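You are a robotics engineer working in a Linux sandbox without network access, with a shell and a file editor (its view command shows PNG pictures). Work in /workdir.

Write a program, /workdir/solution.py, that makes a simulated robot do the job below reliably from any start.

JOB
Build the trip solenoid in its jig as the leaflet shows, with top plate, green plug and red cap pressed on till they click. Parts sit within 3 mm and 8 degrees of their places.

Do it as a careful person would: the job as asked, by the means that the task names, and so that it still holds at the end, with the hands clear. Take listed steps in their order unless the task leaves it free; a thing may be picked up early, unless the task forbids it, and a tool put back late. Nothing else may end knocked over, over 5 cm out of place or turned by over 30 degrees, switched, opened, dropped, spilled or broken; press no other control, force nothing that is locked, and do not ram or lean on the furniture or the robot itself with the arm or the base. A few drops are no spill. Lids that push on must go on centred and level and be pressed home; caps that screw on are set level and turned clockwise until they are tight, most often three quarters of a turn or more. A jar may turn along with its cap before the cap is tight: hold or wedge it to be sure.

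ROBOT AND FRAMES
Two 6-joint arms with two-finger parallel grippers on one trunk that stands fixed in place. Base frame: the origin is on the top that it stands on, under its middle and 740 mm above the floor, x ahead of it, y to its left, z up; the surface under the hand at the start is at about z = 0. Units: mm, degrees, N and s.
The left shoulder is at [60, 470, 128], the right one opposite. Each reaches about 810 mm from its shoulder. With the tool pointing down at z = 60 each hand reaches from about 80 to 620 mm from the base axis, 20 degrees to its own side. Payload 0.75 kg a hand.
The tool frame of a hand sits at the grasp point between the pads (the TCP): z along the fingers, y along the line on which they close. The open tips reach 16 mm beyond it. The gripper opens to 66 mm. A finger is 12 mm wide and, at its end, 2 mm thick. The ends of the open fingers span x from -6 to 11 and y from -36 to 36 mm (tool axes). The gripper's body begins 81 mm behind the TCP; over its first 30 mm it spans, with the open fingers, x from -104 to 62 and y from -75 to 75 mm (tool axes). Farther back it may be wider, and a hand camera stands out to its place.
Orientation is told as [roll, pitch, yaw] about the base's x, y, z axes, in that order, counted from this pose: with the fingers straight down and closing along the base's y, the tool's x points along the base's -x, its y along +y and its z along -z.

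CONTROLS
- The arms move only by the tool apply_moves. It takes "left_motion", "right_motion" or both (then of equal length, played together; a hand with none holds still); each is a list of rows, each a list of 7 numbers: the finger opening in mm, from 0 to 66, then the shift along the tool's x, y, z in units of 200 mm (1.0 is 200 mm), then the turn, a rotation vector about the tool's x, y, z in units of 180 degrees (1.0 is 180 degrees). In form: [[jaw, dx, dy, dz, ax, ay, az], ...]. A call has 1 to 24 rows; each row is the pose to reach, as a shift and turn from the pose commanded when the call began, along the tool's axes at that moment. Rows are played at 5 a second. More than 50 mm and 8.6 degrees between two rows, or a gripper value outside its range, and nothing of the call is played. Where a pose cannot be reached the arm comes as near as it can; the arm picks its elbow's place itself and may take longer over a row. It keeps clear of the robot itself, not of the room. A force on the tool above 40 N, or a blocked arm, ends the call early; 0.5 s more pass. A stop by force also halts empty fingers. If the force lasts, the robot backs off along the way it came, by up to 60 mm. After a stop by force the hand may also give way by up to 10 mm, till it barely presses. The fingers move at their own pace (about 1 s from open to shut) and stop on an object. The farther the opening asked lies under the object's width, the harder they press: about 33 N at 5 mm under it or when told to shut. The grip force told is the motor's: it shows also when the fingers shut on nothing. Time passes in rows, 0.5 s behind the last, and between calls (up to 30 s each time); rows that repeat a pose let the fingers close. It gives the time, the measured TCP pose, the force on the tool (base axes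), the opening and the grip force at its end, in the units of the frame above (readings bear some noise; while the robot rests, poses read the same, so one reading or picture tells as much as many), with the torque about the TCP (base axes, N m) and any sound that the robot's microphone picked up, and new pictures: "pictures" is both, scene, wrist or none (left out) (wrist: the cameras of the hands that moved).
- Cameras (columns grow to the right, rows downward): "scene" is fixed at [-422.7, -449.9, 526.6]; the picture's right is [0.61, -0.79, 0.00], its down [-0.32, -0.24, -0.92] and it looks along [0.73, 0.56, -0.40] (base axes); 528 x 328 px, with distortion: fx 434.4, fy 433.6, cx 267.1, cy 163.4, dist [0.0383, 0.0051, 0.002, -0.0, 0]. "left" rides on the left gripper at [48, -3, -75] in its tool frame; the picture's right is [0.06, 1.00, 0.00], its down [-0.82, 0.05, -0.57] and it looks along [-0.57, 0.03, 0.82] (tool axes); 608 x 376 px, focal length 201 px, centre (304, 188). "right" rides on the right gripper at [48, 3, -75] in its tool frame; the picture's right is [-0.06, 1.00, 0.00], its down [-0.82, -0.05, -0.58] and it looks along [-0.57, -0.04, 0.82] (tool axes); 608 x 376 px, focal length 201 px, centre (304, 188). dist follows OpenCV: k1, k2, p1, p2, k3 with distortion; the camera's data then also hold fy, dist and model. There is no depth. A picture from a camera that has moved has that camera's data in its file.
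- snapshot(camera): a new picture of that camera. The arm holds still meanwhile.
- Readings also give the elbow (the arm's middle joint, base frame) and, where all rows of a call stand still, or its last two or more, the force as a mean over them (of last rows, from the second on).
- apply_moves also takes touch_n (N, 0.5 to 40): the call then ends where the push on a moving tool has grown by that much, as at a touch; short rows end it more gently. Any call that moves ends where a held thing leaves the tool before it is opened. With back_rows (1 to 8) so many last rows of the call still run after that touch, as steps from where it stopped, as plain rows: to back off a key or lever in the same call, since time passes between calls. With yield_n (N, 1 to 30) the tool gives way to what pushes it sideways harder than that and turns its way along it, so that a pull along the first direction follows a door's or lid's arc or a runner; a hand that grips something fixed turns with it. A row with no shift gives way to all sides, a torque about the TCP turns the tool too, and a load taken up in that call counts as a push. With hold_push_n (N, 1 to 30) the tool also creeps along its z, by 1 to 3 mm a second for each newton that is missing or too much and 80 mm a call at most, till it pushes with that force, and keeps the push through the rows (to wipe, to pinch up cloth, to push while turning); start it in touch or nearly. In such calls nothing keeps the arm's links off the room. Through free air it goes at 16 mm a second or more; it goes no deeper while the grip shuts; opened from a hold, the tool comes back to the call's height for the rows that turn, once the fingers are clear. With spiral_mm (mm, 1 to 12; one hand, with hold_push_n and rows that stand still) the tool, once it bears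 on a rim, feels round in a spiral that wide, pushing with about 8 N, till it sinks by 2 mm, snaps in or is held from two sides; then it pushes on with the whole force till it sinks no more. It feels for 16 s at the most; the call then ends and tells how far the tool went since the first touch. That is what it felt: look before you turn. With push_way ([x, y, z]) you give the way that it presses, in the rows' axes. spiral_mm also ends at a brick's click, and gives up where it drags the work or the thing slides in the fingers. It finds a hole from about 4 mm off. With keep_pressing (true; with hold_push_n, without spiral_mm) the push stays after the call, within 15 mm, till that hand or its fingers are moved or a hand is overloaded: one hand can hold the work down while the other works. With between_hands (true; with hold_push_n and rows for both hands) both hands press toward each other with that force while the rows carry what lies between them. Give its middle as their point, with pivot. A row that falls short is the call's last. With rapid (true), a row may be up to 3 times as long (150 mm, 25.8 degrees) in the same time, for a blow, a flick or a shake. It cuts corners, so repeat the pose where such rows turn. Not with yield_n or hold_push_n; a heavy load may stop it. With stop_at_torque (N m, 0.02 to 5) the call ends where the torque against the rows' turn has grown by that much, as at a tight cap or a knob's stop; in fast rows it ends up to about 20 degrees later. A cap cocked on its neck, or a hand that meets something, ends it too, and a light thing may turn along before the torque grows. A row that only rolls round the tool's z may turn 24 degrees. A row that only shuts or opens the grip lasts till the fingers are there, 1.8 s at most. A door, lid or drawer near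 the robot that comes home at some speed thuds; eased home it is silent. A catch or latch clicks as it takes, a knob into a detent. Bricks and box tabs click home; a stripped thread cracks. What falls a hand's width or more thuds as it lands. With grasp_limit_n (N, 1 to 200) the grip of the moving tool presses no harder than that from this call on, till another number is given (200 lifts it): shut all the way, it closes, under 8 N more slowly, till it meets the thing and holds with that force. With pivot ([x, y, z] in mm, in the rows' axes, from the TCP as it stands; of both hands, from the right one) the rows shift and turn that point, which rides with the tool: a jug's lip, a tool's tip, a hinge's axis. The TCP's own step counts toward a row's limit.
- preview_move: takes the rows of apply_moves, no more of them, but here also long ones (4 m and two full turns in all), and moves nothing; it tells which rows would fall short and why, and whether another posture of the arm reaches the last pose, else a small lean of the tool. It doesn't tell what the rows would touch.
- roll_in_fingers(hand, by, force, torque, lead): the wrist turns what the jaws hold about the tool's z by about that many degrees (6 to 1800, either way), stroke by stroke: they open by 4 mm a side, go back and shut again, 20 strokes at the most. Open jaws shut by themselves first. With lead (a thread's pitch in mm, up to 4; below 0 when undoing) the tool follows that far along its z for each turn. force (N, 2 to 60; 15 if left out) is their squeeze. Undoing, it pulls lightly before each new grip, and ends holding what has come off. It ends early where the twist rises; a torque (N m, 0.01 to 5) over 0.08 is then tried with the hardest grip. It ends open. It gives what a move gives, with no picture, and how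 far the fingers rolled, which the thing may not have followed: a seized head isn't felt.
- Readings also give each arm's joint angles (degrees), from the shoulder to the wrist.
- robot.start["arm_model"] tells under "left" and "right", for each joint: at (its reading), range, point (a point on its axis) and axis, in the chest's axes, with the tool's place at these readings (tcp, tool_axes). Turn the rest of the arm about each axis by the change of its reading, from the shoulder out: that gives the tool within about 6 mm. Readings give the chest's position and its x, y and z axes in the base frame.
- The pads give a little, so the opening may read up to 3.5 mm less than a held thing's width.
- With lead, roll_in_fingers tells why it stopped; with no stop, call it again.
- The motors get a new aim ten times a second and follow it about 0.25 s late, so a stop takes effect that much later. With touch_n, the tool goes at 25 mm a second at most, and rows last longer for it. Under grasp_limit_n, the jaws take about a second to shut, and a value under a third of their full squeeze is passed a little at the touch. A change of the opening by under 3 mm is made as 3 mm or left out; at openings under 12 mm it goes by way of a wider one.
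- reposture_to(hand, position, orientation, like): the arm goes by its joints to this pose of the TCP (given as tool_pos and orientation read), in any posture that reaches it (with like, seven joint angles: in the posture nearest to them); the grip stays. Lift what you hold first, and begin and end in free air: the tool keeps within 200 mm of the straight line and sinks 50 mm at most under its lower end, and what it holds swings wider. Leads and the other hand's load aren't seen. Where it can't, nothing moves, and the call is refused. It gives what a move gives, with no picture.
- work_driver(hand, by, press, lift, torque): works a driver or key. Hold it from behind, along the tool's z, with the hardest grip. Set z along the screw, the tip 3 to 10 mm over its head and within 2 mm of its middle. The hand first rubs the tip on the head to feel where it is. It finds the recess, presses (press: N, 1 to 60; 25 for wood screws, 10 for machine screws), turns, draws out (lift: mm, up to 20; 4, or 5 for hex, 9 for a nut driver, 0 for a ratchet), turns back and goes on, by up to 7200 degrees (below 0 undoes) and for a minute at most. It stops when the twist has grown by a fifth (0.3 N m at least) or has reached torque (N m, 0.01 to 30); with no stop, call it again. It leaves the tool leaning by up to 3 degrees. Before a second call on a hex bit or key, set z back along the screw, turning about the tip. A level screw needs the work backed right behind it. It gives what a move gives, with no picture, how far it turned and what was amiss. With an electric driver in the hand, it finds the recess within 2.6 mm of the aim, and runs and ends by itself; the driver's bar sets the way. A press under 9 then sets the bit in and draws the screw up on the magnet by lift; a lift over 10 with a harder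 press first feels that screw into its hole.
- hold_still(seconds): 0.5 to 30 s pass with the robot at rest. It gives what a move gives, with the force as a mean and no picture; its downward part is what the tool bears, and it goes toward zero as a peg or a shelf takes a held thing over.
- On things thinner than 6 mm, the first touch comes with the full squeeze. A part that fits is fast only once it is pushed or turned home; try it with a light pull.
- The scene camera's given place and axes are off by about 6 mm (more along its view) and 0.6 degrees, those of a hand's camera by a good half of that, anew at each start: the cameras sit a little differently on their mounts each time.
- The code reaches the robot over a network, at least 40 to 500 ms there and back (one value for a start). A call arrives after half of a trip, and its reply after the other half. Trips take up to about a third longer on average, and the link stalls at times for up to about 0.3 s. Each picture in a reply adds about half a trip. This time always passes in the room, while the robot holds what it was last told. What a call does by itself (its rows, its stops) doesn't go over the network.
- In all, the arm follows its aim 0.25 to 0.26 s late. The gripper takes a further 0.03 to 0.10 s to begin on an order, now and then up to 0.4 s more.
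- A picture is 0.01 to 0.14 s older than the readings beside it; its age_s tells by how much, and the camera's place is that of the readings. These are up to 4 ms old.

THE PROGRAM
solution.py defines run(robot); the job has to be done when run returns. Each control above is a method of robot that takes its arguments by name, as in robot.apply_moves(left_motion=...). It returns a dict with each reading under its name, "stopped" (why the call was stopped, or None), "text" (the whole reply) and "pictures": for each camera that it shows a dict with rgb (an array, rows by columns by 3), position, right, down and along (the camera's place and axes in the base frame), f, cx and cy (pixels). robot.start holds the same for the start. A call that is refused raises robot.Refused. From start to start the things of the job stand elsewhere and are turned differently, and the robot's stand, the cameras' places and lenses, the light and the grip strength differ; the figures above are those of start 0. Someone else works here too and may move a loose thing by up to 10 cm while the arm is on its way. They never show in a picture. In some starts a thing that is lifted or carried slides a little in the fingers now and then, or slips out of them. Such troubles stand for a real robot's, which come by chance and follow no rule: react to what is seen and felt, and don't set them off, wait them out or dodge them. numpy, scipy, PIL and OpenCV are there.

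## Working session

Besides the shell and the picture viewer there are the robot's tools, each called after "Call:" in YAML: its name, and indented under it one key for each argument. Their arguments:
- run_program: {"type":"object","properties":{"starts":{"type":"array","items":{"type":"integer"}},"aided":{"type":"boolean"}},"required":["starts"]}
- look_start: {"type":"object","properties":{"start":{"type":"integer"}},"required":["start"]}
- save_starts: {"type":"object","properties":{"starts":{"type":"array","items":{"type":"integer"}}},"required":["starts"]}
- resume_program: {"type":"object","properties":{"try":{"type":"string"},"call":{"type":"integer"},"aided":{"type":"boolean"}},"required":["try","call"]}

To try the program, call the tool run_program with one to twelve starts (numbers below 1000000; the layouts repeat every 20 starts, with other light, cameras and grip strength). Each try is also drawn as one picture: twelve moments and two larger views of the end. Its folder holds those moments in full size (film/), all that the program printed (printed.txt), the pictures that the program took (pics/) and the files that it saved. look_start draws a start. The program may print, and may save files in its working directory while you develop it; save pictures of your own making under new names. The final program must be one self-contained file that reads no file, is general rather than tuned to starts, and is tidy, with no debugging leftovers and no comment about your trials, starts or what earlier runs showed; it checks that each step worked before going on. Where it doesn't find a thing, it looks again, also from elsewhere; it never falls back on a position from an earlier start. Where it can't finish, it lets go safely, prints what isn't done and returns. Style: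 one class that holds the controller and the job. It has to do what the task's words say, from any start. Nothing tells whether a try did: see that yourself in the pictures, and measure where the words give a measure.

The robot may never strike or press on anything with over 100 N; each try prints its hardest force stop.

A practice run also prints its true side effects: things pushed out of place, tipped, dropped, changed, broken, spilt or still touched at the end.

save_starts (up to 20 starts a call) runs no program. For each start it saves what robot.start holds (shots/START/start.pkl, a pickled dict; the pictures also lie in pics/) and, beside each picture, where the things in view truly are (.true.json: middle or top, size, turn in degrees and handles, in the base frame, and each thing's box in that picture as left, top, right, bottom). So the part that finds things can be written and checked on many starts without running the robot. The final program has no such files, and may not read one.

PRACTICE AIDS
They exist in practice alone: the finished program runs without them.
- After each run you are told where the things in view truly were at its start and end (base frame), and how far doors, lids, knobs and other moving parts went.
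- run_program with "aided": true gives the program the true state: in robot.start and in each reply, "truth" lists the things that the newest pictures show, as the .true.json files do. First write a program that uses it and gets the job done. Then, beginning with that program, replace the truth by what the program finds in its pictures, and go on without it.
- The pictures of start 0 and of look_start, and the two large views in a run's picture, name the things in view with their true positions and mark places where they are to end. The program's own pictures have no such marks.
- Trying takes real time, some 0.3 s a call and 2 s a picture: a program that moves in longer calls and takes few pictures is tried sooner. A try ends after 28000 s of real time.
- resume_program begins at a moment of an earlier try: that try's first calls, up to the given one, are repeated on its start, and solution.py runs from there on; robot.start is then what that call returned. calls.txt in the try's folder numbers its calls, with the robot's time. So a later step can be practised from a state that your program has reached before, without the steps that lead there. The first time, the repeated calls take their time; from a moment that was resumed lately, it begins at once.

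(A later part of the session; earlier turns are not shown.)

```bash
cd /workdir && ls -la . src dev && wc -l src/*.py && cat src/a_geometry.py src/b_consts.py
```

```text
.:
total 56
drwxr-xr-x  8 agent agent  4096 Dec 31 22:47 .
drwxr-xr-x 22 root  root   4096 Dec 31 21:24 ..
drwxr-xr-x  2 agent agent  4096 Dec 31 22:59 dev
drwxr-xr-x  2 agent agent  4096 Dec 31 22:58 pics
drwxr-xr-x 25 agent agent  4096 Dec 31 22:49 runs
drwxr-xr-x 22 agent agent  4096 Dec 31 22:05 shots
-rw-r--r--  1 agent agent 17102 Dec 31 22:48 solution.py
drwxr-xr-x  2 agent agent  4096 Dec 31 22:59 src
drwxr-xr-x  3 agent agent  4096 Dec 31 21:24 start0

dev:
total 170336
drwxr-xr-x 2 agent agent      4096 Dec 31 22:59 .
drwxr-xr-x 8 agent agent      4096 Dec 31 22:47 ..
-rw-r--r-- 1 agent agent       821 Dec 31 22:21 an2.py
-rw-r--r-- 1 agent agent      1381 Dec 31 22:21 an2b.py
-rw-r--r-- 1 agent agent      2468 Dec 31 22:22 an3.py
-rw-r--r-- 1 agent agent      1485 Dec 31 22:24 an4.py
-rw-r--r-- 1 agent agent       969 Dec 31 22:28 an5.py
-rw-r--r-- 1 agent agent       641 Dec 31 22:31 an6.py
-rw-r--r-- 1 agent agent      3719 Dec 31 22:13 ba0.py
-rw-r--r-- 1 agent agent      1652 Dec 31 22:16 base.py
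-rw-r--r-- 1 agent agent   6175872 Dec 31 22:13 cams0.pkl
-rw-r--r-- 1 agent agent      1294 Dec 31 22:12 crops.py
-rw-r--r-- 1 agent agent      1697 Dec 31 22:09 e1.py
-rw-r--r-- 1 agent agent      1928 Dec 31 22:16 e2.py
-rw-r--r-- 1 agent agent       890 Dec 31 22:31 e3.py
-rw-r--r-- 1 agent agent      1585 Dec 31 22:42 e4.py
-rw-r--r-- 1 agent agent      6056 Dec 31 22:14 edge0.py
-rw-r--r-- 1 agent agent       945 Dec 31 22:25 fing0.pkl
-rw-r--r-- 1 agent agent      1059 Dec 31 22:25 fitfinger.py
-rw-r--r-- 1 agent agent      3346 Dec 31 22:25 fitfinger2.py
-rw-r--r-- 1 agent agent      1647 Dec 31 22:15 fitjig.py
-rw-r--r-- 1 agent agent      2889 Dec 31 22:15 fitparts.py
-rw-r--r-- 1 agent agent    624874 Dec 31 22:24 jigposes.pkl
-rw-r--r-- 1 agent agent       998 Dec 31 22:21 kin.py
-rw-r--r-- 1 agent agent      2859 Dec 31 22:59 lib.py
-rw-r--r-- 1 agent agent       292 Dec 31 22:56 mk_surv.py
-rw-r--r-- 1 agent agent       526 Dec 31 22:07 mont.py
-rw-r--r-- 1 agent agent       468 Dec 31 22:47 rec.py
-rw-r--r-- 1 agent agent 167489754 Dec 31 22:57 surv.pkl
-rw-r--r-- 1 agent agent       614 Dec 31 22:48 t1.py
-rw-r--r-- 1 agent agent       779 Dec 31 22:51 v1.py
-rw-r--r-- 1 agent agent      1123 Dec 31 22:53 v2.py
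-rw-r--r-- 1 agent agent      1001 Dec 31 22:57 v3.py

src:
total 52
drwxr-xr-x 2 agent agent  4096 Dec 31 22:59 .
drwxr-xr-x 8 agent agent  4096 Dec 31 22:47 ..
-rw-r--r-- 1 agent agent  7965 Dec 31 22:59 a_geometry.py
-rw-r--r-- 1 agent agent  3864 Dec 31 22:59 b_consts.py
-rw-r--r-- 1 agent agent  7731 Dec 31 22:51 c_arms.py
-rw-r--r-- 1 agent agent 14865 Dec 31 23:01 d_vision.py
-rw-r--r-- 1 agent agent  4831 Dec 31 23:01 e_find.py
  205 src/a_geometry.py
   65 src/b_consts.py
  160 src/c_arms.py
  252 src/d_vision.py
   83 src/e_find.py
  765 total
"""Builds the trip solenoid in its jig, guided by the two hand cameras.

Units are millimetres and degrees. A pose is a 4 x 4 matrix, a twist is a shift followed by a
rotation vector, and a shape is a list of convex pieces and of edges.
"""
import heapq
import itertools
from types import SimpleNamespace as Record

import cv2
import numpy as np
from scipy.optimize import least_squares
from scipy.spatial import ConvexHull
from scipy.spatial.transform import Rotation

inv, norm = np.linalg.inv, np.linalg.norm
X, Y, Z = np.eye(3)
ORIGIN = np.zeros(3)
MAT, RED, GREEN, YELLOW, ORANGE, DARK, PALE, STEEL, MIRROR = range(9)
HIDDEN = 7


# ---------------------------------------------------------------------------------- poses

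def pose(position=ORIGIN, turn=ORIGIN):
    matrix = np.eye(4)
    matrix[:3, :3] = cv2.Rodrigues(np.radians(turn, dtype=float))[0]
    matrix[:3, 3] = position
    return matrix


def turn_of(matrix):
    return np.degrees(cv2.Rodrigues(matrix[:3, :3])[0].ravel())


def carry(matrix, points):
    return np.asarray(points) @ matrix[:3, :3].T + matrix[:3, 3]


def nudged(matrix, twist, pivot):
    return pose(pivot + twist[:3], twist[3:]) @ pose(-pivot) @ matrix


def gap(start, goal, point=ORIGIN):
    """The twist from one pose to another, taken at a point that rides with them."""
    return np.r_[carry(goal, point) - carry(start, point), turn_of(goal @ inv(start))]


def angle(a, b):
    return np.degrees(np.arctan2(norm(np.cross(a, b)), np.dot(a, b)))


def swing(a, b):
    """The least rotation that takes direction a to direction b."""
    axis = np.cross(a, b)
    return pose(turn=angle(a, b) * (axis / norm(axis) if norm(axis) > 1e-9 else Y))


def grid(x, y, z, step):
    """Points this far apart that fill a box of these half sizes."""
    axes = [np.arange(-int(half / step), int(half / step) + 1) * float(step) for half in (x, y, z)]
    return np.array(list(itertools.product(*axes)))


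def hand_pose(position, yaw=0.0, pitch=0.0):
    return pose(position, yaw * Z) @ pose(turn=(180 + pitch) * Y)


# --------------------------------------------------------------------------------- shapes

def piece(corners=None, colour=None, points=(), tangents=(), barrel=None):
    planes = None
    if corners is not None:
        corners = np.array(corners, float)
        planes = np.unique(ConvexHull(corners).equations.round(6), axis=0)
    return [Record(corners=corners, planes=planes, colour=colour, barrel=barrel,
                   points=np.reshape(points, (-1, 3)), tangents=np.reshape(tangents, (-1, 3)))]


def stroke(start, end):
    length = norm(np.subtract(end, start))
    points = np.linspace(start, end, max(3, int(length / 1.5) + 1))[1:-1]
    return points, np.tile(np.subtract(end, start) / length, (len(points), 1))


def lines(*corners):
    points, tangents = zip(*map(stroke, corners, corners[1:]))
    return piece(points=np.vstack(points), tangents=np.vstack(tangents))


def circle(count):
    angles = np.arange(count) * 2 * np.pi / count
    return np.c_[np.cos(angles), np.sin(angles), np.zeros(count)]


def ring(radius, z, x=0.0, y=0.0):
    spokes = circle(max(12, int(5 * radius)))
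    return piece(points=radius * spokes + (x, y, z), tangents=np.cross(Z, spokes))


def block(xs, ys, zs, colour=PALE, outline=True):
    corners = np.array(list(itertools.product(xs, ys, zs)), float)
    edges = [stroke(a, b) for a, b in itertools.combinations(corners, 2) if (a != b).sum() == 1]
    return piece(corners, colour, *(map(np.vstack, zip(*edges)) if outline else ()))


def drum(radius, zs, colour, rims=(), sides=True, x=0.0, y=0.0):
    ends = np.array([(x, y, z) for z in zs], float)
    corners = np.vstack([radius * circle(20) + end for end in ends])
    shape = piece(corners, colour, barrel=(ends, radius) if sides else None)
    return sum((ring(radius, z, x, y) for z in rims), shape)


def placed(shape, matrix):
    back, moved = inv(matrix), []
    for item in shape:
        solid = item.planes is not None
        moved.append(Record(
            corners=carry(matrix, item.corners) if solid else None,
            planes=item.planes @ back if solid else None, colour=item.colour,
            barrel=item.barrel and (carry(matrix, item.barrel[0]), item.barrel[1]),
            points=carry(matrix, item.points), tangents=item.tangents @ matrix[:3, :3].T))
    return moved


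def solids(shape):
    return [item for item in shape if item.planes is not None]


def corners_of(shape):
    return np.vstack([item.corners for item in solids(shape)])


def edges_of(shape, viewpoint):
    """Points and tangents along a shape's edges, with the outlines of its round sides."""
    edges = [(item.points, item.tangents) for item in shape]
    for ends, radius in (item.barrel for item in shape if item.barrel):
        axis = (ends[1] - ends[0]) / norm(ends[1] - ends[0])
        across = np.cross(axis, viewpoint - ends[0])
        cosine = radius / max(norm(across), radius)
        across /= norm(across) + 1e-9
        for side in (1, -1):
            spoke = cosine * np.cross(across, axis) + side * np.sqrt(1 - cosine ** 2) * across
            edges.append(stroke(*(ends + radius * spoke)))
    return map(np.vstack, zip(*edges))


def first_hit(shape, viewpoint, rays, shrink=0.0):
    """How far along each ray the shape is met, in ray lengths, and its colour there."""
    depth, colour = np.full(len(rays), np.inf), np.full(len(rays), MAT)
    for item in solids(shape):
        slope = item.planes[:, :3] @ rays.T + 1e-12
        reach = -(item.planes @ np.r_[viewpoint, 1] + shrink)[:, None] / slope
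        enter = np.where(slope < 0, reach, 0).max(0)
        hit = (enter < np.where(slope > 0, reach, np.inf).min(0)) & (enter < depth)
        depth[hit], colour[hit] = enter[hit], item.colour
    return depth, colour


def distance(shape, points):
    """A lower bound on the distance of the nearest point from the shape."""
    return min(((item.planes[:, :3] @ points.T + item.planes[:, 3:]).max(0).min()
                for item in solids(shape)), default=np.inf)


def jig_shape():
    """Jig and yoke. The origin is on the table under the solenoid's axis, the lip is at -x."""
    shape = (block((-53.1, 36.3), (-56.8, 56.8), (-0.4, 8), ORANGE)
             + block((-42, 21), (-27, 27), (8, 16), outline=False)
             + block((21.7, 25.4), (-21.8, 21.8), (16, 23)) + ring(13.35, 16)
             + lines((-21, -27, 16), (-42, -27, 16), (-42, 27, 16), (-21, 27, 16))
             + lines((21, -27, 8), (-42, -27, 8), (-42, 27, 8), (21, 27, 8)))
    for side in (1, -1):
        wall = (21.8 * side, 27 * side)
        shape += block((-21, 21), wall, (16, 64.4)) + block((-7, 7), wall, (62, 72))
        shape += ring(2.25, 16, -33, 20 * side)
        for xs in ((-51.5, -27.1), (9.4, 34.3)):
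            shape += block(xs, (28.5 * side, 36.4 * side), (8, 19.7))
        for xs in ((-51.5, -43.4), (26.6, 34.3)):
            shape += block(xs, (13.3 * side, 28.5 * side), (8, 19.7))
        for x in (-39.2, 20.7):
            shape += ring(5.7, 9, x, 48 * side)
            shape += drum(4.8, (9, 13), DARK, sides=False, x=x, y=48 * side)
    return shape


def finger_shape():
    """The finger at +y of the tool frame when the hand is shut."""
    hull = [(x, y, 16.4) for x in (-2.6, 7.2) for y in (-0.2, 2.6)]
    hull += [(-25.6, 6, -46.6), (19, 5, -38.6), (17.2, 23, -28.3), (-20, 23, -28.3),
             (-28, 8, -70), (21, 8, -70), (-28, 48, -70), (21, 48, -62)]
    return (piece(hull, DARK)
            + lines((3.2, 0.02, 16.15), (-2.16, 0.06, 16.26), (-25.01, 6.43, -46.59))
            + lines((7.8, 2.3, 15.3), (16.56, 21.57, -28.32))
            + lines((5.64, 6.25, -38.68), (13.3, 7.28, -47.07))
            + lines((10.99, 8.09, -55.13), (-2.02, 7.79, -55.22)))


def fingers(width):
    shape = placed(FINGER, pose(width / 2 * Y))
    return shape + placed(shape, np.diag([1.0, -1, 1, 1]))


JIG = jig_shape()
FINGER = finger_shape()
LEAFLET = piece([(x, y, z) for x, z in ((0, 0), (-4, 6), (128, 268), (140, 268), (200, 0)) for y in (-212, 212)], PALE)
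POLE = (drum(50, (0, 75), DARK)
        + piece(np.vstack([42 * circle(12) + 75 * Z, 30 * circle(12) + (-130, 0, 600)]), DARK))


def spot(radius, z, colour, y=0.0):
    """A round hole or mark in a face."""
    return drum(radius, (z - 0.05, z + 0.05), colour, (z,), False, y=y)


def patch(xs, ys, z, colour=DARK):
    """An oblong hole in a face."""
    corners = [(xs[i], ys[k], z) for i, k in ((0, 0), (0, 1), (1, 1), (1, 0), (0, 0))]
    return block(xs, ys, (z - 0.05, z + 0.05), colour, False) + lines(*corners)


# A part's frame has the jig's axes when the part is seated, and its origin in the middle of its foot.
#   key: colours, place in the part and area of the patch that it is found by
#   turns: how many turns about its axis leave it alike (0: round)
#   rests: which of its directions can point down on the table, the usual one first
PARTS = {part.name: part for part in (
    Record(name="core", seat=pose(12 * Z), turns=0, key=([DARK], 12 * Z, (300, 1400)),
           rests=[-Z, (0.97, 0, 0.24)],
           shape=drum(13, (0, 4), DARK, (0, 4)) + drum(8, (4, 23.5), DARK, (23.5,)) + drum(4, (23.5, 30.5), DARK, (30.5,))),
    Record(name="spring", seat=pose(36 * Z), turns=0, key=([DARK, PALE], 8 * Z, (50, 520)),
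           rests=[-Z, X],
           shape=drum(7, (0, 15.7), STEEL, (0.3, 15.7)) + ring(5, 15.7) + ring(5, 0)),
    Record(name="coil", seat=pose(16 * Z), turns=1, key=([YELLOW, ORANGE, RED], 30 * Z, (100, 2200)),
           rests=[-Z, X, Y, -Y, Z, (-0.93, 0, 0.37)],
           shape=block((-21, 21), (-21, 21), (0, 3)) + block((-21, 21), (-21, 21), (45, 48))
           + drum(19, (3, 15), ORANGE) + drum(19.2, (15, 33), YELLOW, (15, 33)) + drum(19, (33, 45), ORANGE)
           + spot(8.4, 48, ORANGE) + spot(8.4, 0, ORANGE)
           + block((-39, -21), (-12, 12), (0, 16)) + block((-33.5, -27), (-7.75, 7.75), (16, 22), DARK)),
    Record(name="plunger", seat=pose(52 * Z), turns=0, key=([YELLOW], 35 * Z, (40, 600)),
           rests=[-Z, X],
           shape=drum(8, (0, 20), MIRROR, (0.3, 20)) + drum(5, (20, 47), YELLOW)
           + drum(4, (47, 48), YELLOW, (48,), False)),
    Record(name="plate", seat=pose(65 * Z), turns=2, key=([YELLOW], 14 * Z, (200, 1000)),
           rests=[-Z, Z],
           shape=block((-21, 21), (-33, 33), (0, 8)) + drum(12.8, (8, 16), YELLOW, (8, 16)) + spot(5.5, 16, DARK)
           + spot(5.5, 0, DARK) + sum((patch((-7.5, 7.5), ys, z) for ys in ((-27.6, -21.4), (21.4, 27.6)) for z in (0, 8)), [])),
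    Record(name="plug", seat=pose((-30.25, 0, 32)), turns=2, key=([GREEN], 11 * Z, (200, 1200)),
           rests=[X, -Z, Z, Y],
           shape=block((-6.5, 6.5), (-11, 11), (0, 22), GREEN) + spot(3.2, 22, PALE, -5) + spot(3.2, 22, PALE, 5)
           + patch((-3.7, 3.7), (-8.2, 8.2), 0)),
    Record(name="cap", seat=pose(91 * Z), turns=0, key=([RED], 10 * Z, (180, 900)),
           rests=[-Z, X, Z],
           shape=drum(10, (0, 16), RED, (0, 16)) + drum(8, (16, 18), RED, (18,), False) + spot(5.4, 0, DARK)))}

OPEN = 66.0
JOINT_RANGE = np.array([[-170, -90, 22, -150, 10, -170], [170, 79, 163, 150, 123, 170]])
FRICTION = np.array([0.13, 0.9, 0.45, 0.14, 0.25, 0.15])

MAT_TONE = np.array([0.645, 0.73, 0.805], "f4")
# Rows: the colour that a surface has. Columns: the class that its pixels may be given.
RESEMBLANCE = np.array([
    [1.0, 0.0, 0.0, 0.0, 0.0, 0.1, 0.3, 0.0],
    [0.0, 1.0, 0.0, 0.0, 0.4, 0.2, 0.1, 0.0],
    [0.0, 0.0, 1.0, 0.1, 0.0, 0.3, 0.0, 0.0],
    [0.0, 0.0, 0.2, 1.0, 0.6, 0.3, 0.3, 0.0],
    [0.0, 0.9, 0.0, 0.6, 1.0, 0.8, 0.2, 0.0],
    [0.1, 0.3, 0.3, 0.1, 0.1, 1.0, 0.2, 0.0],
    [0.3, 0.0, 0.0, 0.3, 0.2, 0.3, 1.0, 0.0],
    [0.1, 0.0, 0.0, 0.1, 0.1, 0.9, 1.0, 0.0],
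    [0.8, 0.0, 0.0, 0.2, 0.1, 0.8, 1.0, 0.0]], "f4")
```

```bash
cd /workdir && cat src/c_arms.py src/d_vision.py
```

```text
class Unfinished(Exception):
    """A step that cannot be done."""


class Setback(Exception):
    """A try that went wrong and may be made again."""


class SolenoidBuilder:
    """Arm control, vision, planning and the assembly steps."""

    def __init__(self, robot):
        self.robot = robot
        self.arms = [self.make_arm(name) for name in ("left", "right")]
        self.jig = self.leaflet = None
        self.loose, self.seated = {}, {}
        self.sightings = []
        self.clicked = False

    # ------------------------------------------------------------------------- kinematics

    def make_arm(self, name):
        start = self.robot.start
        model = start["arm_model"][name]
        shoulder, elbow, wrist = np.array(model["point"])[[1, 3, 5]]
        arm = Record(name=name, side=np.sign(shoulder[1]), jaw=OPEN, held=None,
                     shoulder=shoulder + start["chest position"], offsets=np.zeros(6),
                     links=(norm(elbow - shoulder), norm(wrist - elbow), norm(model["tcp"] - wrist)))
        self.read(arm, start)
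        self.resync(arm)
        picture = start["pictures"][name]
        axes = np.array([picture[key] for key in ("right", "down", "along")]).T
        camera = pose(picture["position"], Rotation.from_matrix(axes).as_rotvec(degrees=True))
        arm.mount = inv(self.forward(arm, arm.q)) @ camera
        return arm

    @staticmethod
    def forward(arm, q):
        upper, fore, hand = arm.links
        return (pose(arm.shoulder, q[0] * Z) @ pose(turn=q[1] * Y) @ pose(upper * Z, q[2] * Y)
                @ pose(fore * Z, q[3] * Z) @ pose(turn=q[4] * Y) @ pose(hand * Z, q[5] * Z))

    @staticmethod
    def inverse(arm, tool):
        """Waist, shoulder, elbow, forearm roll, wrist and spin angles for a tool pose."""
        upper, fore, hand = arm.links
        wrist = carry(tool, -hand * Z) - arm.shoulder
        bend = np.arccos(np.clip((wrist @ wrist - upper ** 2 - fore ** 2) / (2 * upper * fore), -1, 1))
        lean = (np.arctan2(norm(wrist[:2]), wrist[2])
                - np.arctan2(fore * np.sin(bend), upper + fore * np.cos(bend)))
        q = np.degrees([np.arctan2(wrist[1], wrist[0]), lean, bend])
        rest = (pose(turn=q[0] * Z) @ pose(turn=(q[1] + q[2]) * Y))[:3, :3].T @ tool[:3, :3]
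        return np.r_[q, np.degrees([np.arctan2(rest[1, 2], rest[0, 2]), np.arccos(min(1, rest[2, 2])),
                                    np.arctan2(rest[2, 1], -rest[2, 0])])]

    def tool(self, arm, q=None):
        """Where the tool truly is when the joints read q."""
        return self.forward(arm, (arm.q if q is None else q) + arm.offsets)

    def joints(self, arm, tool):
        """The joint readings that put the tool there, or None out of reach."""
        q = self.inverse(arm, tool) - arm.offsets
        return q if ((q > JOINT_RANGE[0]) & (q < JOINT_RANGE[1])).all() else None

    def jacobian(self, arm, point):
        now = self.tool(arm)
        return np.array([gap(now, self.tool(arm, arm.q + step), point) for step in 0.1 * np.eye(6)]).T / 0.1

    # ------------------------------------------------------------------------ arm control

    def read(self, arm, reply):
        turn = Rotation.from_euler("xyz", reply[arm.name + "_orientation"], degrees=True)
        tool = pose(reply[arm.name + "_tool_pos"], turn.as_rotvec(degrees=True)) @ hand_pose(ORIGIN)
        arm.q = self.inverse(arm, tool)
        arm.width = reply[arm.name + "_width"]
        arm.force = np.array(reply[arm.name + "_wrist_force"])

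    @staticmethod
    def resync(arm):
        """Starts the book-keeping of the commanded pose afresh from the readings."""
        arm.aim, arm.heading = arm.q.copy(), np.zeros(6)
        arm.low, arm.high = -FRICTION, FRICTION

    def play(self, arm, aims, picture=False, **options):
        """Commands these joint angles, one a row, and returns the last reply."""
        rows, before = [], arm.aim
        for aim in aims:
            step = gap(self.forward(arm, before), self.forward(arm, aim))
            count = int(max(norm(step[:3]) / 45, norm(step[3:]) / 8)) + 1
            rows += list(np.linspace(before, aim, count + 1)[1:])
            before = aim
        while rows:
            batch, rows = rows[:24], rows[24:]
            back = inv(self.forward(arm, arm.aim))
            steps = [back @ self.forward(arm, aim) for aim in batch]
            motion = [np.r_[arm.jaw, step[:3, 3] / 200, turn_of(step) / 180].tolist() for step in steps]
            reply = self.robot.apply_moves(**{arm.name + "_motion": motion}, **options,
                                           pictures="wrist" if picture and not rows else "none")
            arm.aim = batch[-1]
            self.read(arm, reply)
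            self.clicked |= "click" in reply["text"]
            if reply["stopped"]:
                self.resync(arm)
                raise Setback(f"the {arm.name} arm was stopped: {reply['stopped']}")
        return reply

    def drive(self, arm, path, picture=False, free=True):
        """Leads the joint readings along a path.

        A joint moves only once its command is ahead of it by what friction takes. That lead is
        added for each joint, and learnt anew from every move through free air.
        """
        start, before, heading = arm.q, arm.q, np.zeros(6)
        lead, aims = arm.aim - arm.q, []
        for q in path:
            moving = abs(q - before) > 0.015
            heading = np.where(moving, np.sign(q - before), heading)
            lead = np.where(moving, np.where(q > before, arm.high, arm.low), lead)
            aims.append(q + lead)
            before = q
        # The robot ignores a very small step; a wiggle inside the shoulder's friction makes it count.
        wiggle = 0.5 * np.sign((arm.low + arm.high) / 2 - lead) * np.eye(6)[1]
        reply = self.play(arm, aims + [aims[-1] + wiggle] + [aims[-1]] * (3 if picture else 2), picture)
        if free:
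            lead = arm.aim - arm.q
            surprise = (lead - np.where(heading > 0, arm.high, arm.low)) * abs(heading)
            turned = (heading * arm.heading < 0) & (abs(arm.q - start).max() < 6)
            width = np.clip(arm.high - arm.low + turned * heading * surprise, FRICTION, 4 * FRICTION)
            arm.high = np.where(heading > 0, lead, np.where(heading < 0, lead + width, arm.high))
            arm.low = arm.high - width
        arm.heading = np.where(heading != 0, heading, arm.heading)
        return self.shot(arm, reply) if picture else None

    def straight(self, arm, start, goal, stride=30.0):
        """Joint readings along a straight line of the tool, easing in at its end; None if it has gaps."""
        end = self.joints(arm, goal)
        if end is None:
            return None
        first = self.tool(arm, start)[:3, 3]
        count = int(max(norm(goal[:3, 3] - first) / stride, abs(end - start).max() / 7)) + 1
        path = []
        for share in np.r_[np.arange(0.7, count - 0.5), count - 0.15] / count:
            tool = self.tool(arm, start + share * (end - start))
            tool[:3, 3] = first + share * (goal[:3, 3] - first)
            q = self.joints(arm, tool)
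            path.append(start + share * (end - start) if q is None else q)
        return path + [end]

    def slide(self, arm, goal, stride=8.0, picture=False, free=True):
        path = self.straight(arm, arm.q, goal, stride)
        if path is None:
            raise Setback(f"the {arm.name} arm cannot reach a pose")
        return self.drive(arm, path, picture, free)

    def grip(self, arm, jaw, picture=False):
        arm.jaw = float(jaw)
        reply = self.play(arm, [arm.aim] * 4, picture)
        return self.shot(arm, reply) if picture else None

    # ------------------------------------------------------------------------------ vision

    def shot(self, arm, reply):
        picture = reply["pictures"][arm.name]
        return Record(arm=arm, q=arm.q, width=arm.width, rgb=picture["rgb"], focal=picture["f"],
                      centre=np.array([picture["cx"], picture["cy"]]) - 0.5, labels=None, edges=None)

    @staticmethod
    def tones(shot, blur=0.6):
        return cv2.GaussianBlur(np.sqrt(shot.rgb.astype("f4") / 255), (0, 0), blur)

    def labels(self, shot):
        """Each pixel's colour class, judged against the mat's own tint."""
        if shot.labels is None:
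            tones = self.tones(shot, 0.8) + 0.01
            some = tones[::4, ::4].reshape(-1, 3)
            mat = some[(some[:, 2] > 1.1 * some[:, 0]) & (some[:, 2] > 0.55)]
            if len(mat) > 100:
                tones *= MAT_TONE / np.median(mat, 0)
            red, green, blue = np.log(tones).transpose(2, 0, 1)
            u, v = red - green + 0.06, green - blue + 0.05
            hue, vivid = np.degrees(np.arctan2(v, u)), np.hypot(u, v) > 0.24
            shot.labels = np.select(
                [tones.max(2) < 0.42, vivid & (abs(hue) < 20), vivid & (hue >= 20) & (hue < 55),
                 vivid & (hue >= 55) & (hue < 110), vivid & (hue >= 110), tones.max(2) < 0.55,
                 u + v > -0.02], [DARK, RED, ORANGE, YELLOW, GREEN, DARK, PALE], MAT).astype("u1")
            view = self.view(shot)
            shot.labels[self.cover(view, view.fingers)] = HIDDEN
            shot.labels[[0, -1]] = shot.labels[:, [0, -1]] = HIDDEN
        return shot.labels

    def edge_maps(self, shot):
        """How clear an edge lies at each pixel, for eight directions of its normal."""
        if shot.edges is None:
            tones, maps = self.tones(shot, 0.8), []
            dx, dy = cv2.Sobel(tones, -1, 1, 0), cv2.Sobel(tones, -1, 0, 1)
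            xx, xy, yy = (cv2.transform(a * b, np.ones((1, 3))) for a, b in ((dx, dx), (dx, dy), (dy, dy)))
            for c, s in circle(16)[:8, :2].tolist():
                maps.append(np.sqrt(abs(c * c * xx + 2 * c * s * xy + s * s * yy)))
            shot.edges = np.array([cv2.GaussianBlur(np.clip(maps[k] - maps[k - 4], 0, 0.4), (0, 0), 1.0) * 600
                                   for k in range(8)]).astype("u1")
        return shot.edges

    def view(self, shot, blockers=(), tool=None):
        """A shot with its camera's pose and with what may stand in the way."""
        tool = self.tool(shot.arm, shot.q) if tool is None else tool
        return Record(shot=shot, camera=tool @ shot.arm.mount, blockers=solids(blockers),
                      fingers=placed(solids(fingers(shot.width)), tool))

    def cover(self, view, shape, margin=1):
        """The pixels that a shape covers."""
        mask = np.zeros(view.shot.rgb.shape[:2], "u1")
        for item in shape:
            pixels = self.project(view, item.corners)
            if abs(pixels).max() < 30000:
                cv2.fillConvexPoly(mask, cv2.convexHull(pixels.round().astype("i4")), 1)
        return cv2.dilate(mask, np.ones((margin, margin))) > 0

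    def labels_at(self, view, pixels):
        labels, (columns, rows) = self.labels(view.shot), np.moveaxis(pixels.round(), -1, 0)
        return labels[rows.clip(0, len(labels) - 1).astype(int), columns.clip(0, labels.shape[1] - 1).astype(int)]

    @staticmethod
    def project(view, points):
        local = carry(inv(view.camera), points)
        return local[..., :2] / np.maximum(local[..., 2:], 1e-3) * view.shot.focal + view.shot.centre

    @staticmethod
    def rays(view, pixels):
        flat = (np.asarray(pixels, float) - view.shot.centre) / view.shot.focal
        return np.c_[flat, np.ones(len(flat))] @ view.camera[:3, :3].T

    @staticmethod
    def framed(view, pixels, margin=3):
        return ((pixels > margin) & (pixels < np.array(view.shot.rgb.shape[1::-1]) - 1 - margin)).all(-1)

    def outline(self, view, shape, every=1):
        """The visible edge points of a shape, with their pixels and their normals in the picture."""
        eye = view.camera[:3, 3]
        points, tangents = (array[::every] for array in edges_of(shape, eye))
        pixels = self.project(view, points)
        along = self.project(view, points + 0.1 * tangents) - pixels
        seen = self.framed(view, pixels) & (norm(along, axis=1) > 0.01)
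        seen[seen] = first_hit(shape, eye, points[seen] - eye, 0.25)[0] > 1
        seen[seen] = first_hit(view.blockers + view.fingers, eye, points[seen] - eye, 0.1)[0] > 1
        along = along[seen] / norm(along[seen], axis=1)[:, None]
        return points[seen], pixels[seen], along[:, ::-1] * (1, -1)

    def search(self, views, shape, guesses, shifts):
        """The guess and shift whose edges match best, as (score, pose)."""
        best = (0.0, guesses[0])
        every = max(1, sum(len(item.points) for item in shape) // 350)
        for guess in guesses:
            total, count = np.zeros(len(shifts)), 8
            for view in views:
                points, _, normals = self.outline(view, placed(shape, guess), every)
                pixels = self.project(view, points + shifts[:, None]).round().astype(int)
                inside = self.framed(view, pixels, 0)
                bins = np.round(np.arctan2(normals[:, 1], normals[:, 0]) * 8 / np.pi).astype(int) % 8
                total += (self.edge_maps(view.shot)[bins, pixels[..., 1] * inside, pixels[..., 0] * inside]
                          * inside).sum(1)
                count += len(points)
            if total.max() / count > best[0]:
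                best = (total.max() / count, pose(shifts[total.argmax()]) @ guess)
        return best

    @staticmethod
    def nearest_edges(tones, pixels, normals, reach):
        """Along each normal: how far off the likeliest edge lies, and its contrast."""
        steps = np.arange(-reach - 1.5, reach + 1.6, 0.5)
        profile = 0
        for aside in (-1, 0, 1):
            at = (pixels + aside * normals[:, ::-1] * (1, -1))[:, None] + steps[:, None] * normals[:, None]
            profile += cv2.remap(tones, at.astype("f4"), None, cv2.INTER_CUBIC, borderMode=cv2.BORDER_REPLICATE) / 3
        contrast = norm(profile[:, 2:] - profile[:, :-2], axis=2)
        before, middle, after, steps = contrast[:, :-2], contrast[:, 1:-1], contrast[:, 2:], steps[2:-2]
        merit = (middle > before) * (middle >= after) * np.sqrt(middle) * np.exp(-1.4 * (steps / reach) ** 2)
        peak = np.arange(len(pixels)), merit.argmax(1)
        bend = np.minimum(before[peak] - 2 * middle[peak] + after[peak], -1e-6)
        return (steps[peak[1]] + np.clip(0.25 * (before[peak] - after[peak]) / bend, -0.5, 0.5),
                middle[peak] * (merit[peak] > 0))

    def fit(self, views, shape, guess, spread, pivot, prior=None, reaches=(4, 3, 2, 2, 1.5, 1.5)):
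        """Fits a shape's pose to the edges in the views.

        Spread is how far the twist about the pivot may stray from the prior. The result holds the
        pose, the weight of the evidence on that twist, and the share of edge points confirmed.
        """
        prior = guess if prior is None else prior
        stiffness = np.diag(np.asarray(spread, float) ** -2)
        point, tones = carry(inv(prior), pivot), [self.tones(view.shot) for view in views]
        result = Record(pose=guess, weight=np.zeros((6, 6)), support=0.0, count=0)
        for turn, reach in enumerate(reaches):
            if turn % 3 == 0:
                body = placed(shape, result.pose)
                outlines = [self.outline(view, body) for view in views]
                outlines = [(carry(inv(result.pose), points), normals) for points, _, normals in outlines]
            centre, rows = carry(result.pose, point), []
            for view, image, (points, normals) in zip(views, tones, outlines):
                if len(points):
                    points = carry(result.pose, points)
                    pixels = self.project(view, points)
                    slope = np.array([((self.project(view, points + 0.01 * axis) - pixels) * normals).sum(1)
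                                      for axis in (X, Y, Z)]).T / 0.01
                    rows.append(np.column_stack([slope, np.radians(np.cross(points - centre, slope)),
                                                 *self.nearest_edges(image, pixels, normals, reach)]))
            if not rows:
                break
            rows = np.vstack(rows)
            slopes, offsets, trust = rows[:, :6], rows[:, 6], np.clip((rows[:, 7] - 0.012) / 0.05, 0, 1)
            twist, strayed = np.zeros(6), gap(prior, result.pose, point)
            for _ in range(4):
                weights = trust / (1 + ((offsets - slopes @ twist) / (0.3 * reach)) ** 2)
                result.weight = slopes.T @ (slopes * weights[:, None])
                twist = np.linalg.solve(result.weight + stiffness,
                                        slopes.T @ (weights * offsets) - stiffness @ strayed)
            result.pose = nudged(result.pose, twist, centre)
            result.support = np.mean((abs(offsets - slopes @ twist) < 0.7) & (trust > 0.1))
            result.count = len(rows)
        return result

    def likeness(self, view, shape, slack):
        """Matches a shape's colours, and the mat round it, up to slack mm from where it is put.

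        Gives the score from 0 to 1, the best level shift, and the pixels that show the shape.
        """
        corners, eye = corners_of(shape), view.camera[:3, 3]
        outermost = self.project(view, corners)
        if not self.framed(view, outermost.mean(0), -30) or np.ptp(outermost) > 2000:
            return 0.0, ORIGIN, 0.0
        margin = 2 + 0.15 * np.ptp(outermost, axis=0).min()
        low, high = outermost.min(0) - margin, outermost.max(0) + margin
        pixels = low + (high - low) * (grid(1, 1, 0, 1 / 14)[:, :2] + 1) / 2
        rays = self.rays(view, pixels)
        depth, colour = first_hit(shape, eye, rays)
        clear = first_hit(view.blockers, eye, rays)[0] >= depth
        inside = colour != MAT
        groups = (colour[:, None] == np.unique(colour[inside])).astype("f4")
        shares = groups.sum(0) ** 0.6 / (groups.sum(0) ** 0.6).sum()
        shifts, middle = grid(1, 1, 0, 1 / 6) * slack, corners.mean(0)
        moves = self.project(view, middle + shifts) - self.project(view, middle)
        seen = self.labels_at(view, pixels + moves[:, None])
        agree, shown = RESEMBLANCE[colour, seen] * clear, (seen != HIDDEN) * clear
        scores = (np.exp(np.log(0.05 + 0.95 * (agree @ groups + 1) / (shown @ groups + 2)) @ shares)
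                  * np.minimum(1, (shown & inside).sum(1) / (0.6 * inside.sum() + 1))
                  * ((agree * ~inside).sum(1) + 1) / ((shown * ~inside).sum(1) + 2))
        best = (scores - 0.002 * norm(shifts, axis=1) / (slack + 1)).argmax()
        return scores[best], shifts[best], (shown[best] & inside).mean() * np.prod(high - low)

    def blobs(self, view, colours, height, join=1):
        """Patches of these colours as (place at that height, area in square mm, area in pixels)."""
        mask = np.isin(self.labels(view.shot), colours) & ~self.cover(view, view.blockers, 5)
        mask = cv2.morphologyEx(mask.astype("u1"), cv2.MORPH_CLOSE, np.ones((join, join)))
        mask = cv2.morphologyEx(mask, cv2.MORPH_OPEN, np.ones((3, 3)))
        _, _, stats, middles = cv2.connectedComponentsWithStats(mask)
        eye, rays, pixels = view.camera[:3, 3], self.rays(view, middles[1:]), stats[1:, cv2.CC_STAT_AREA]
        depths = (height - eye[2]) / np.minimum(rays[:, 2], -1e-6)
        areas = pixels * (depths / view.shot.focal) ** 2 / norm(rays, axis=1)
        good = ((pixels >= 10) & (rays[:, 2] < -0.4 * norm(rays, axis=1))
                & (first_hit(view.blockers, eye, rays)[0] > depths))
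        return list(zip((eye + depths[:, None] * rays)[good], areas[good], pixels[good]))

    # ------------------------------------------------------------------------- calibration

    def calibrate_mount(self, arm, shots):
        """Finds the camera's true place on the hand from the fingers' edges."""
        shape = [item for item in fingers(shots[0].width) if item.planes is None]
        views = [Record(shot=shot, camera=arm.mount, blockers=[], fingers=[]) for shot in shots]
        _, guess = self.search(views, shape, [np.eye(4)], grid(10, 9, 10, 1.25))
        found = self.fit(views, shape, guess, (4, 4, 4, 0.3, 0.3, 0.3), arm.mount[:3, 3], np.eye(4))
        arm.mount = inv(found.pose) @ arm.mount
        return found

    def assembly(self):
        """The jig with the parts that sit in it, in the jig's frame."""
        return sum((placed(PARTS[name].shape, seat) for name, seat in self.seated.items()), JIG)

    def sight_jig(self, shot, blockers=(), guess=None, slack=1.0):
        """The jig's pose as this shot's arm has to take it here; None if it is not seen well.

        Each sighting is kept for the calibration of the joints.
        """
        view, shape = self.view(shot, blockers), self.assembly()
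        prior = guess = self.jig if guess is None else guess
        middle, turns = carry(guess, 30 * Z), [ORIGIN]
        depth = swing(Z, view.camera[:3, 3] - middle)
        shifts = carry(depth, grid(5, 5, 3, 1) * (1, 1, 2 * slack)) * norm(view.camera[:3, 3] - middle) / 140
        if slack > 1:
            guess = pose(self.likeness(view, placed(shape, guess), 6 * slack)[1]) @ guess
            turns = grid(1, 1, 1, 1)[::2] * 0.7 * slack
        _, guess = self.search([view], shape, [nudged(guess, np.r_[ORIGIN, turn], middle) for turn in turns], shifts)
        found = self.fit([view], shape, guess, slack * np.array([5, 5, 5, 1.2, 1.2, 1.2]), middle, prior,
                         (4, 3, 3, 2, 2, 1.5, 1.5))
        shot.found = found
        if found.support < 0.5 or found.count < 300:
            return None
        noise = inv(found.weight / 10 + 1e-4 * np.eye(6)) + np.diag([1.2, 1.2, 1.2, 0.4, 0.4, 0.4]) ** 2
        tool = self.tool(shot.arm, shot.q)
        self.sightings.append((shot.arm, shot.q, inv(tool) @ found.pose, inv(np.linalg.cholesky(noise))))
        return found.pose

    def calibrate_joints(self):
        """Solves for the joint offsets of both arms and the jig's place from all sightings."""
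        def misfit(values):
            self.arms[0].offsets, self.arms[1].offsets = values[:6], values[6:12]
            self.jig = pose((*values[12:], 0))
            return np.concatenate([values[:12] / 2.5] + [
                weight @ gap(self.jig, self.tool(arm, q) @ seen, 30 * Z) for arm, q, seen, weight in self.sightings])

        start = np.r_[self.arms[0].offsets, self.arms[1].offsets, self.jig[:2, 3]]
        return misfit(least_squares(misfit, start, loss="soft_l1", f_scale=2, diff_step=None, max_nfev=12).x)
```

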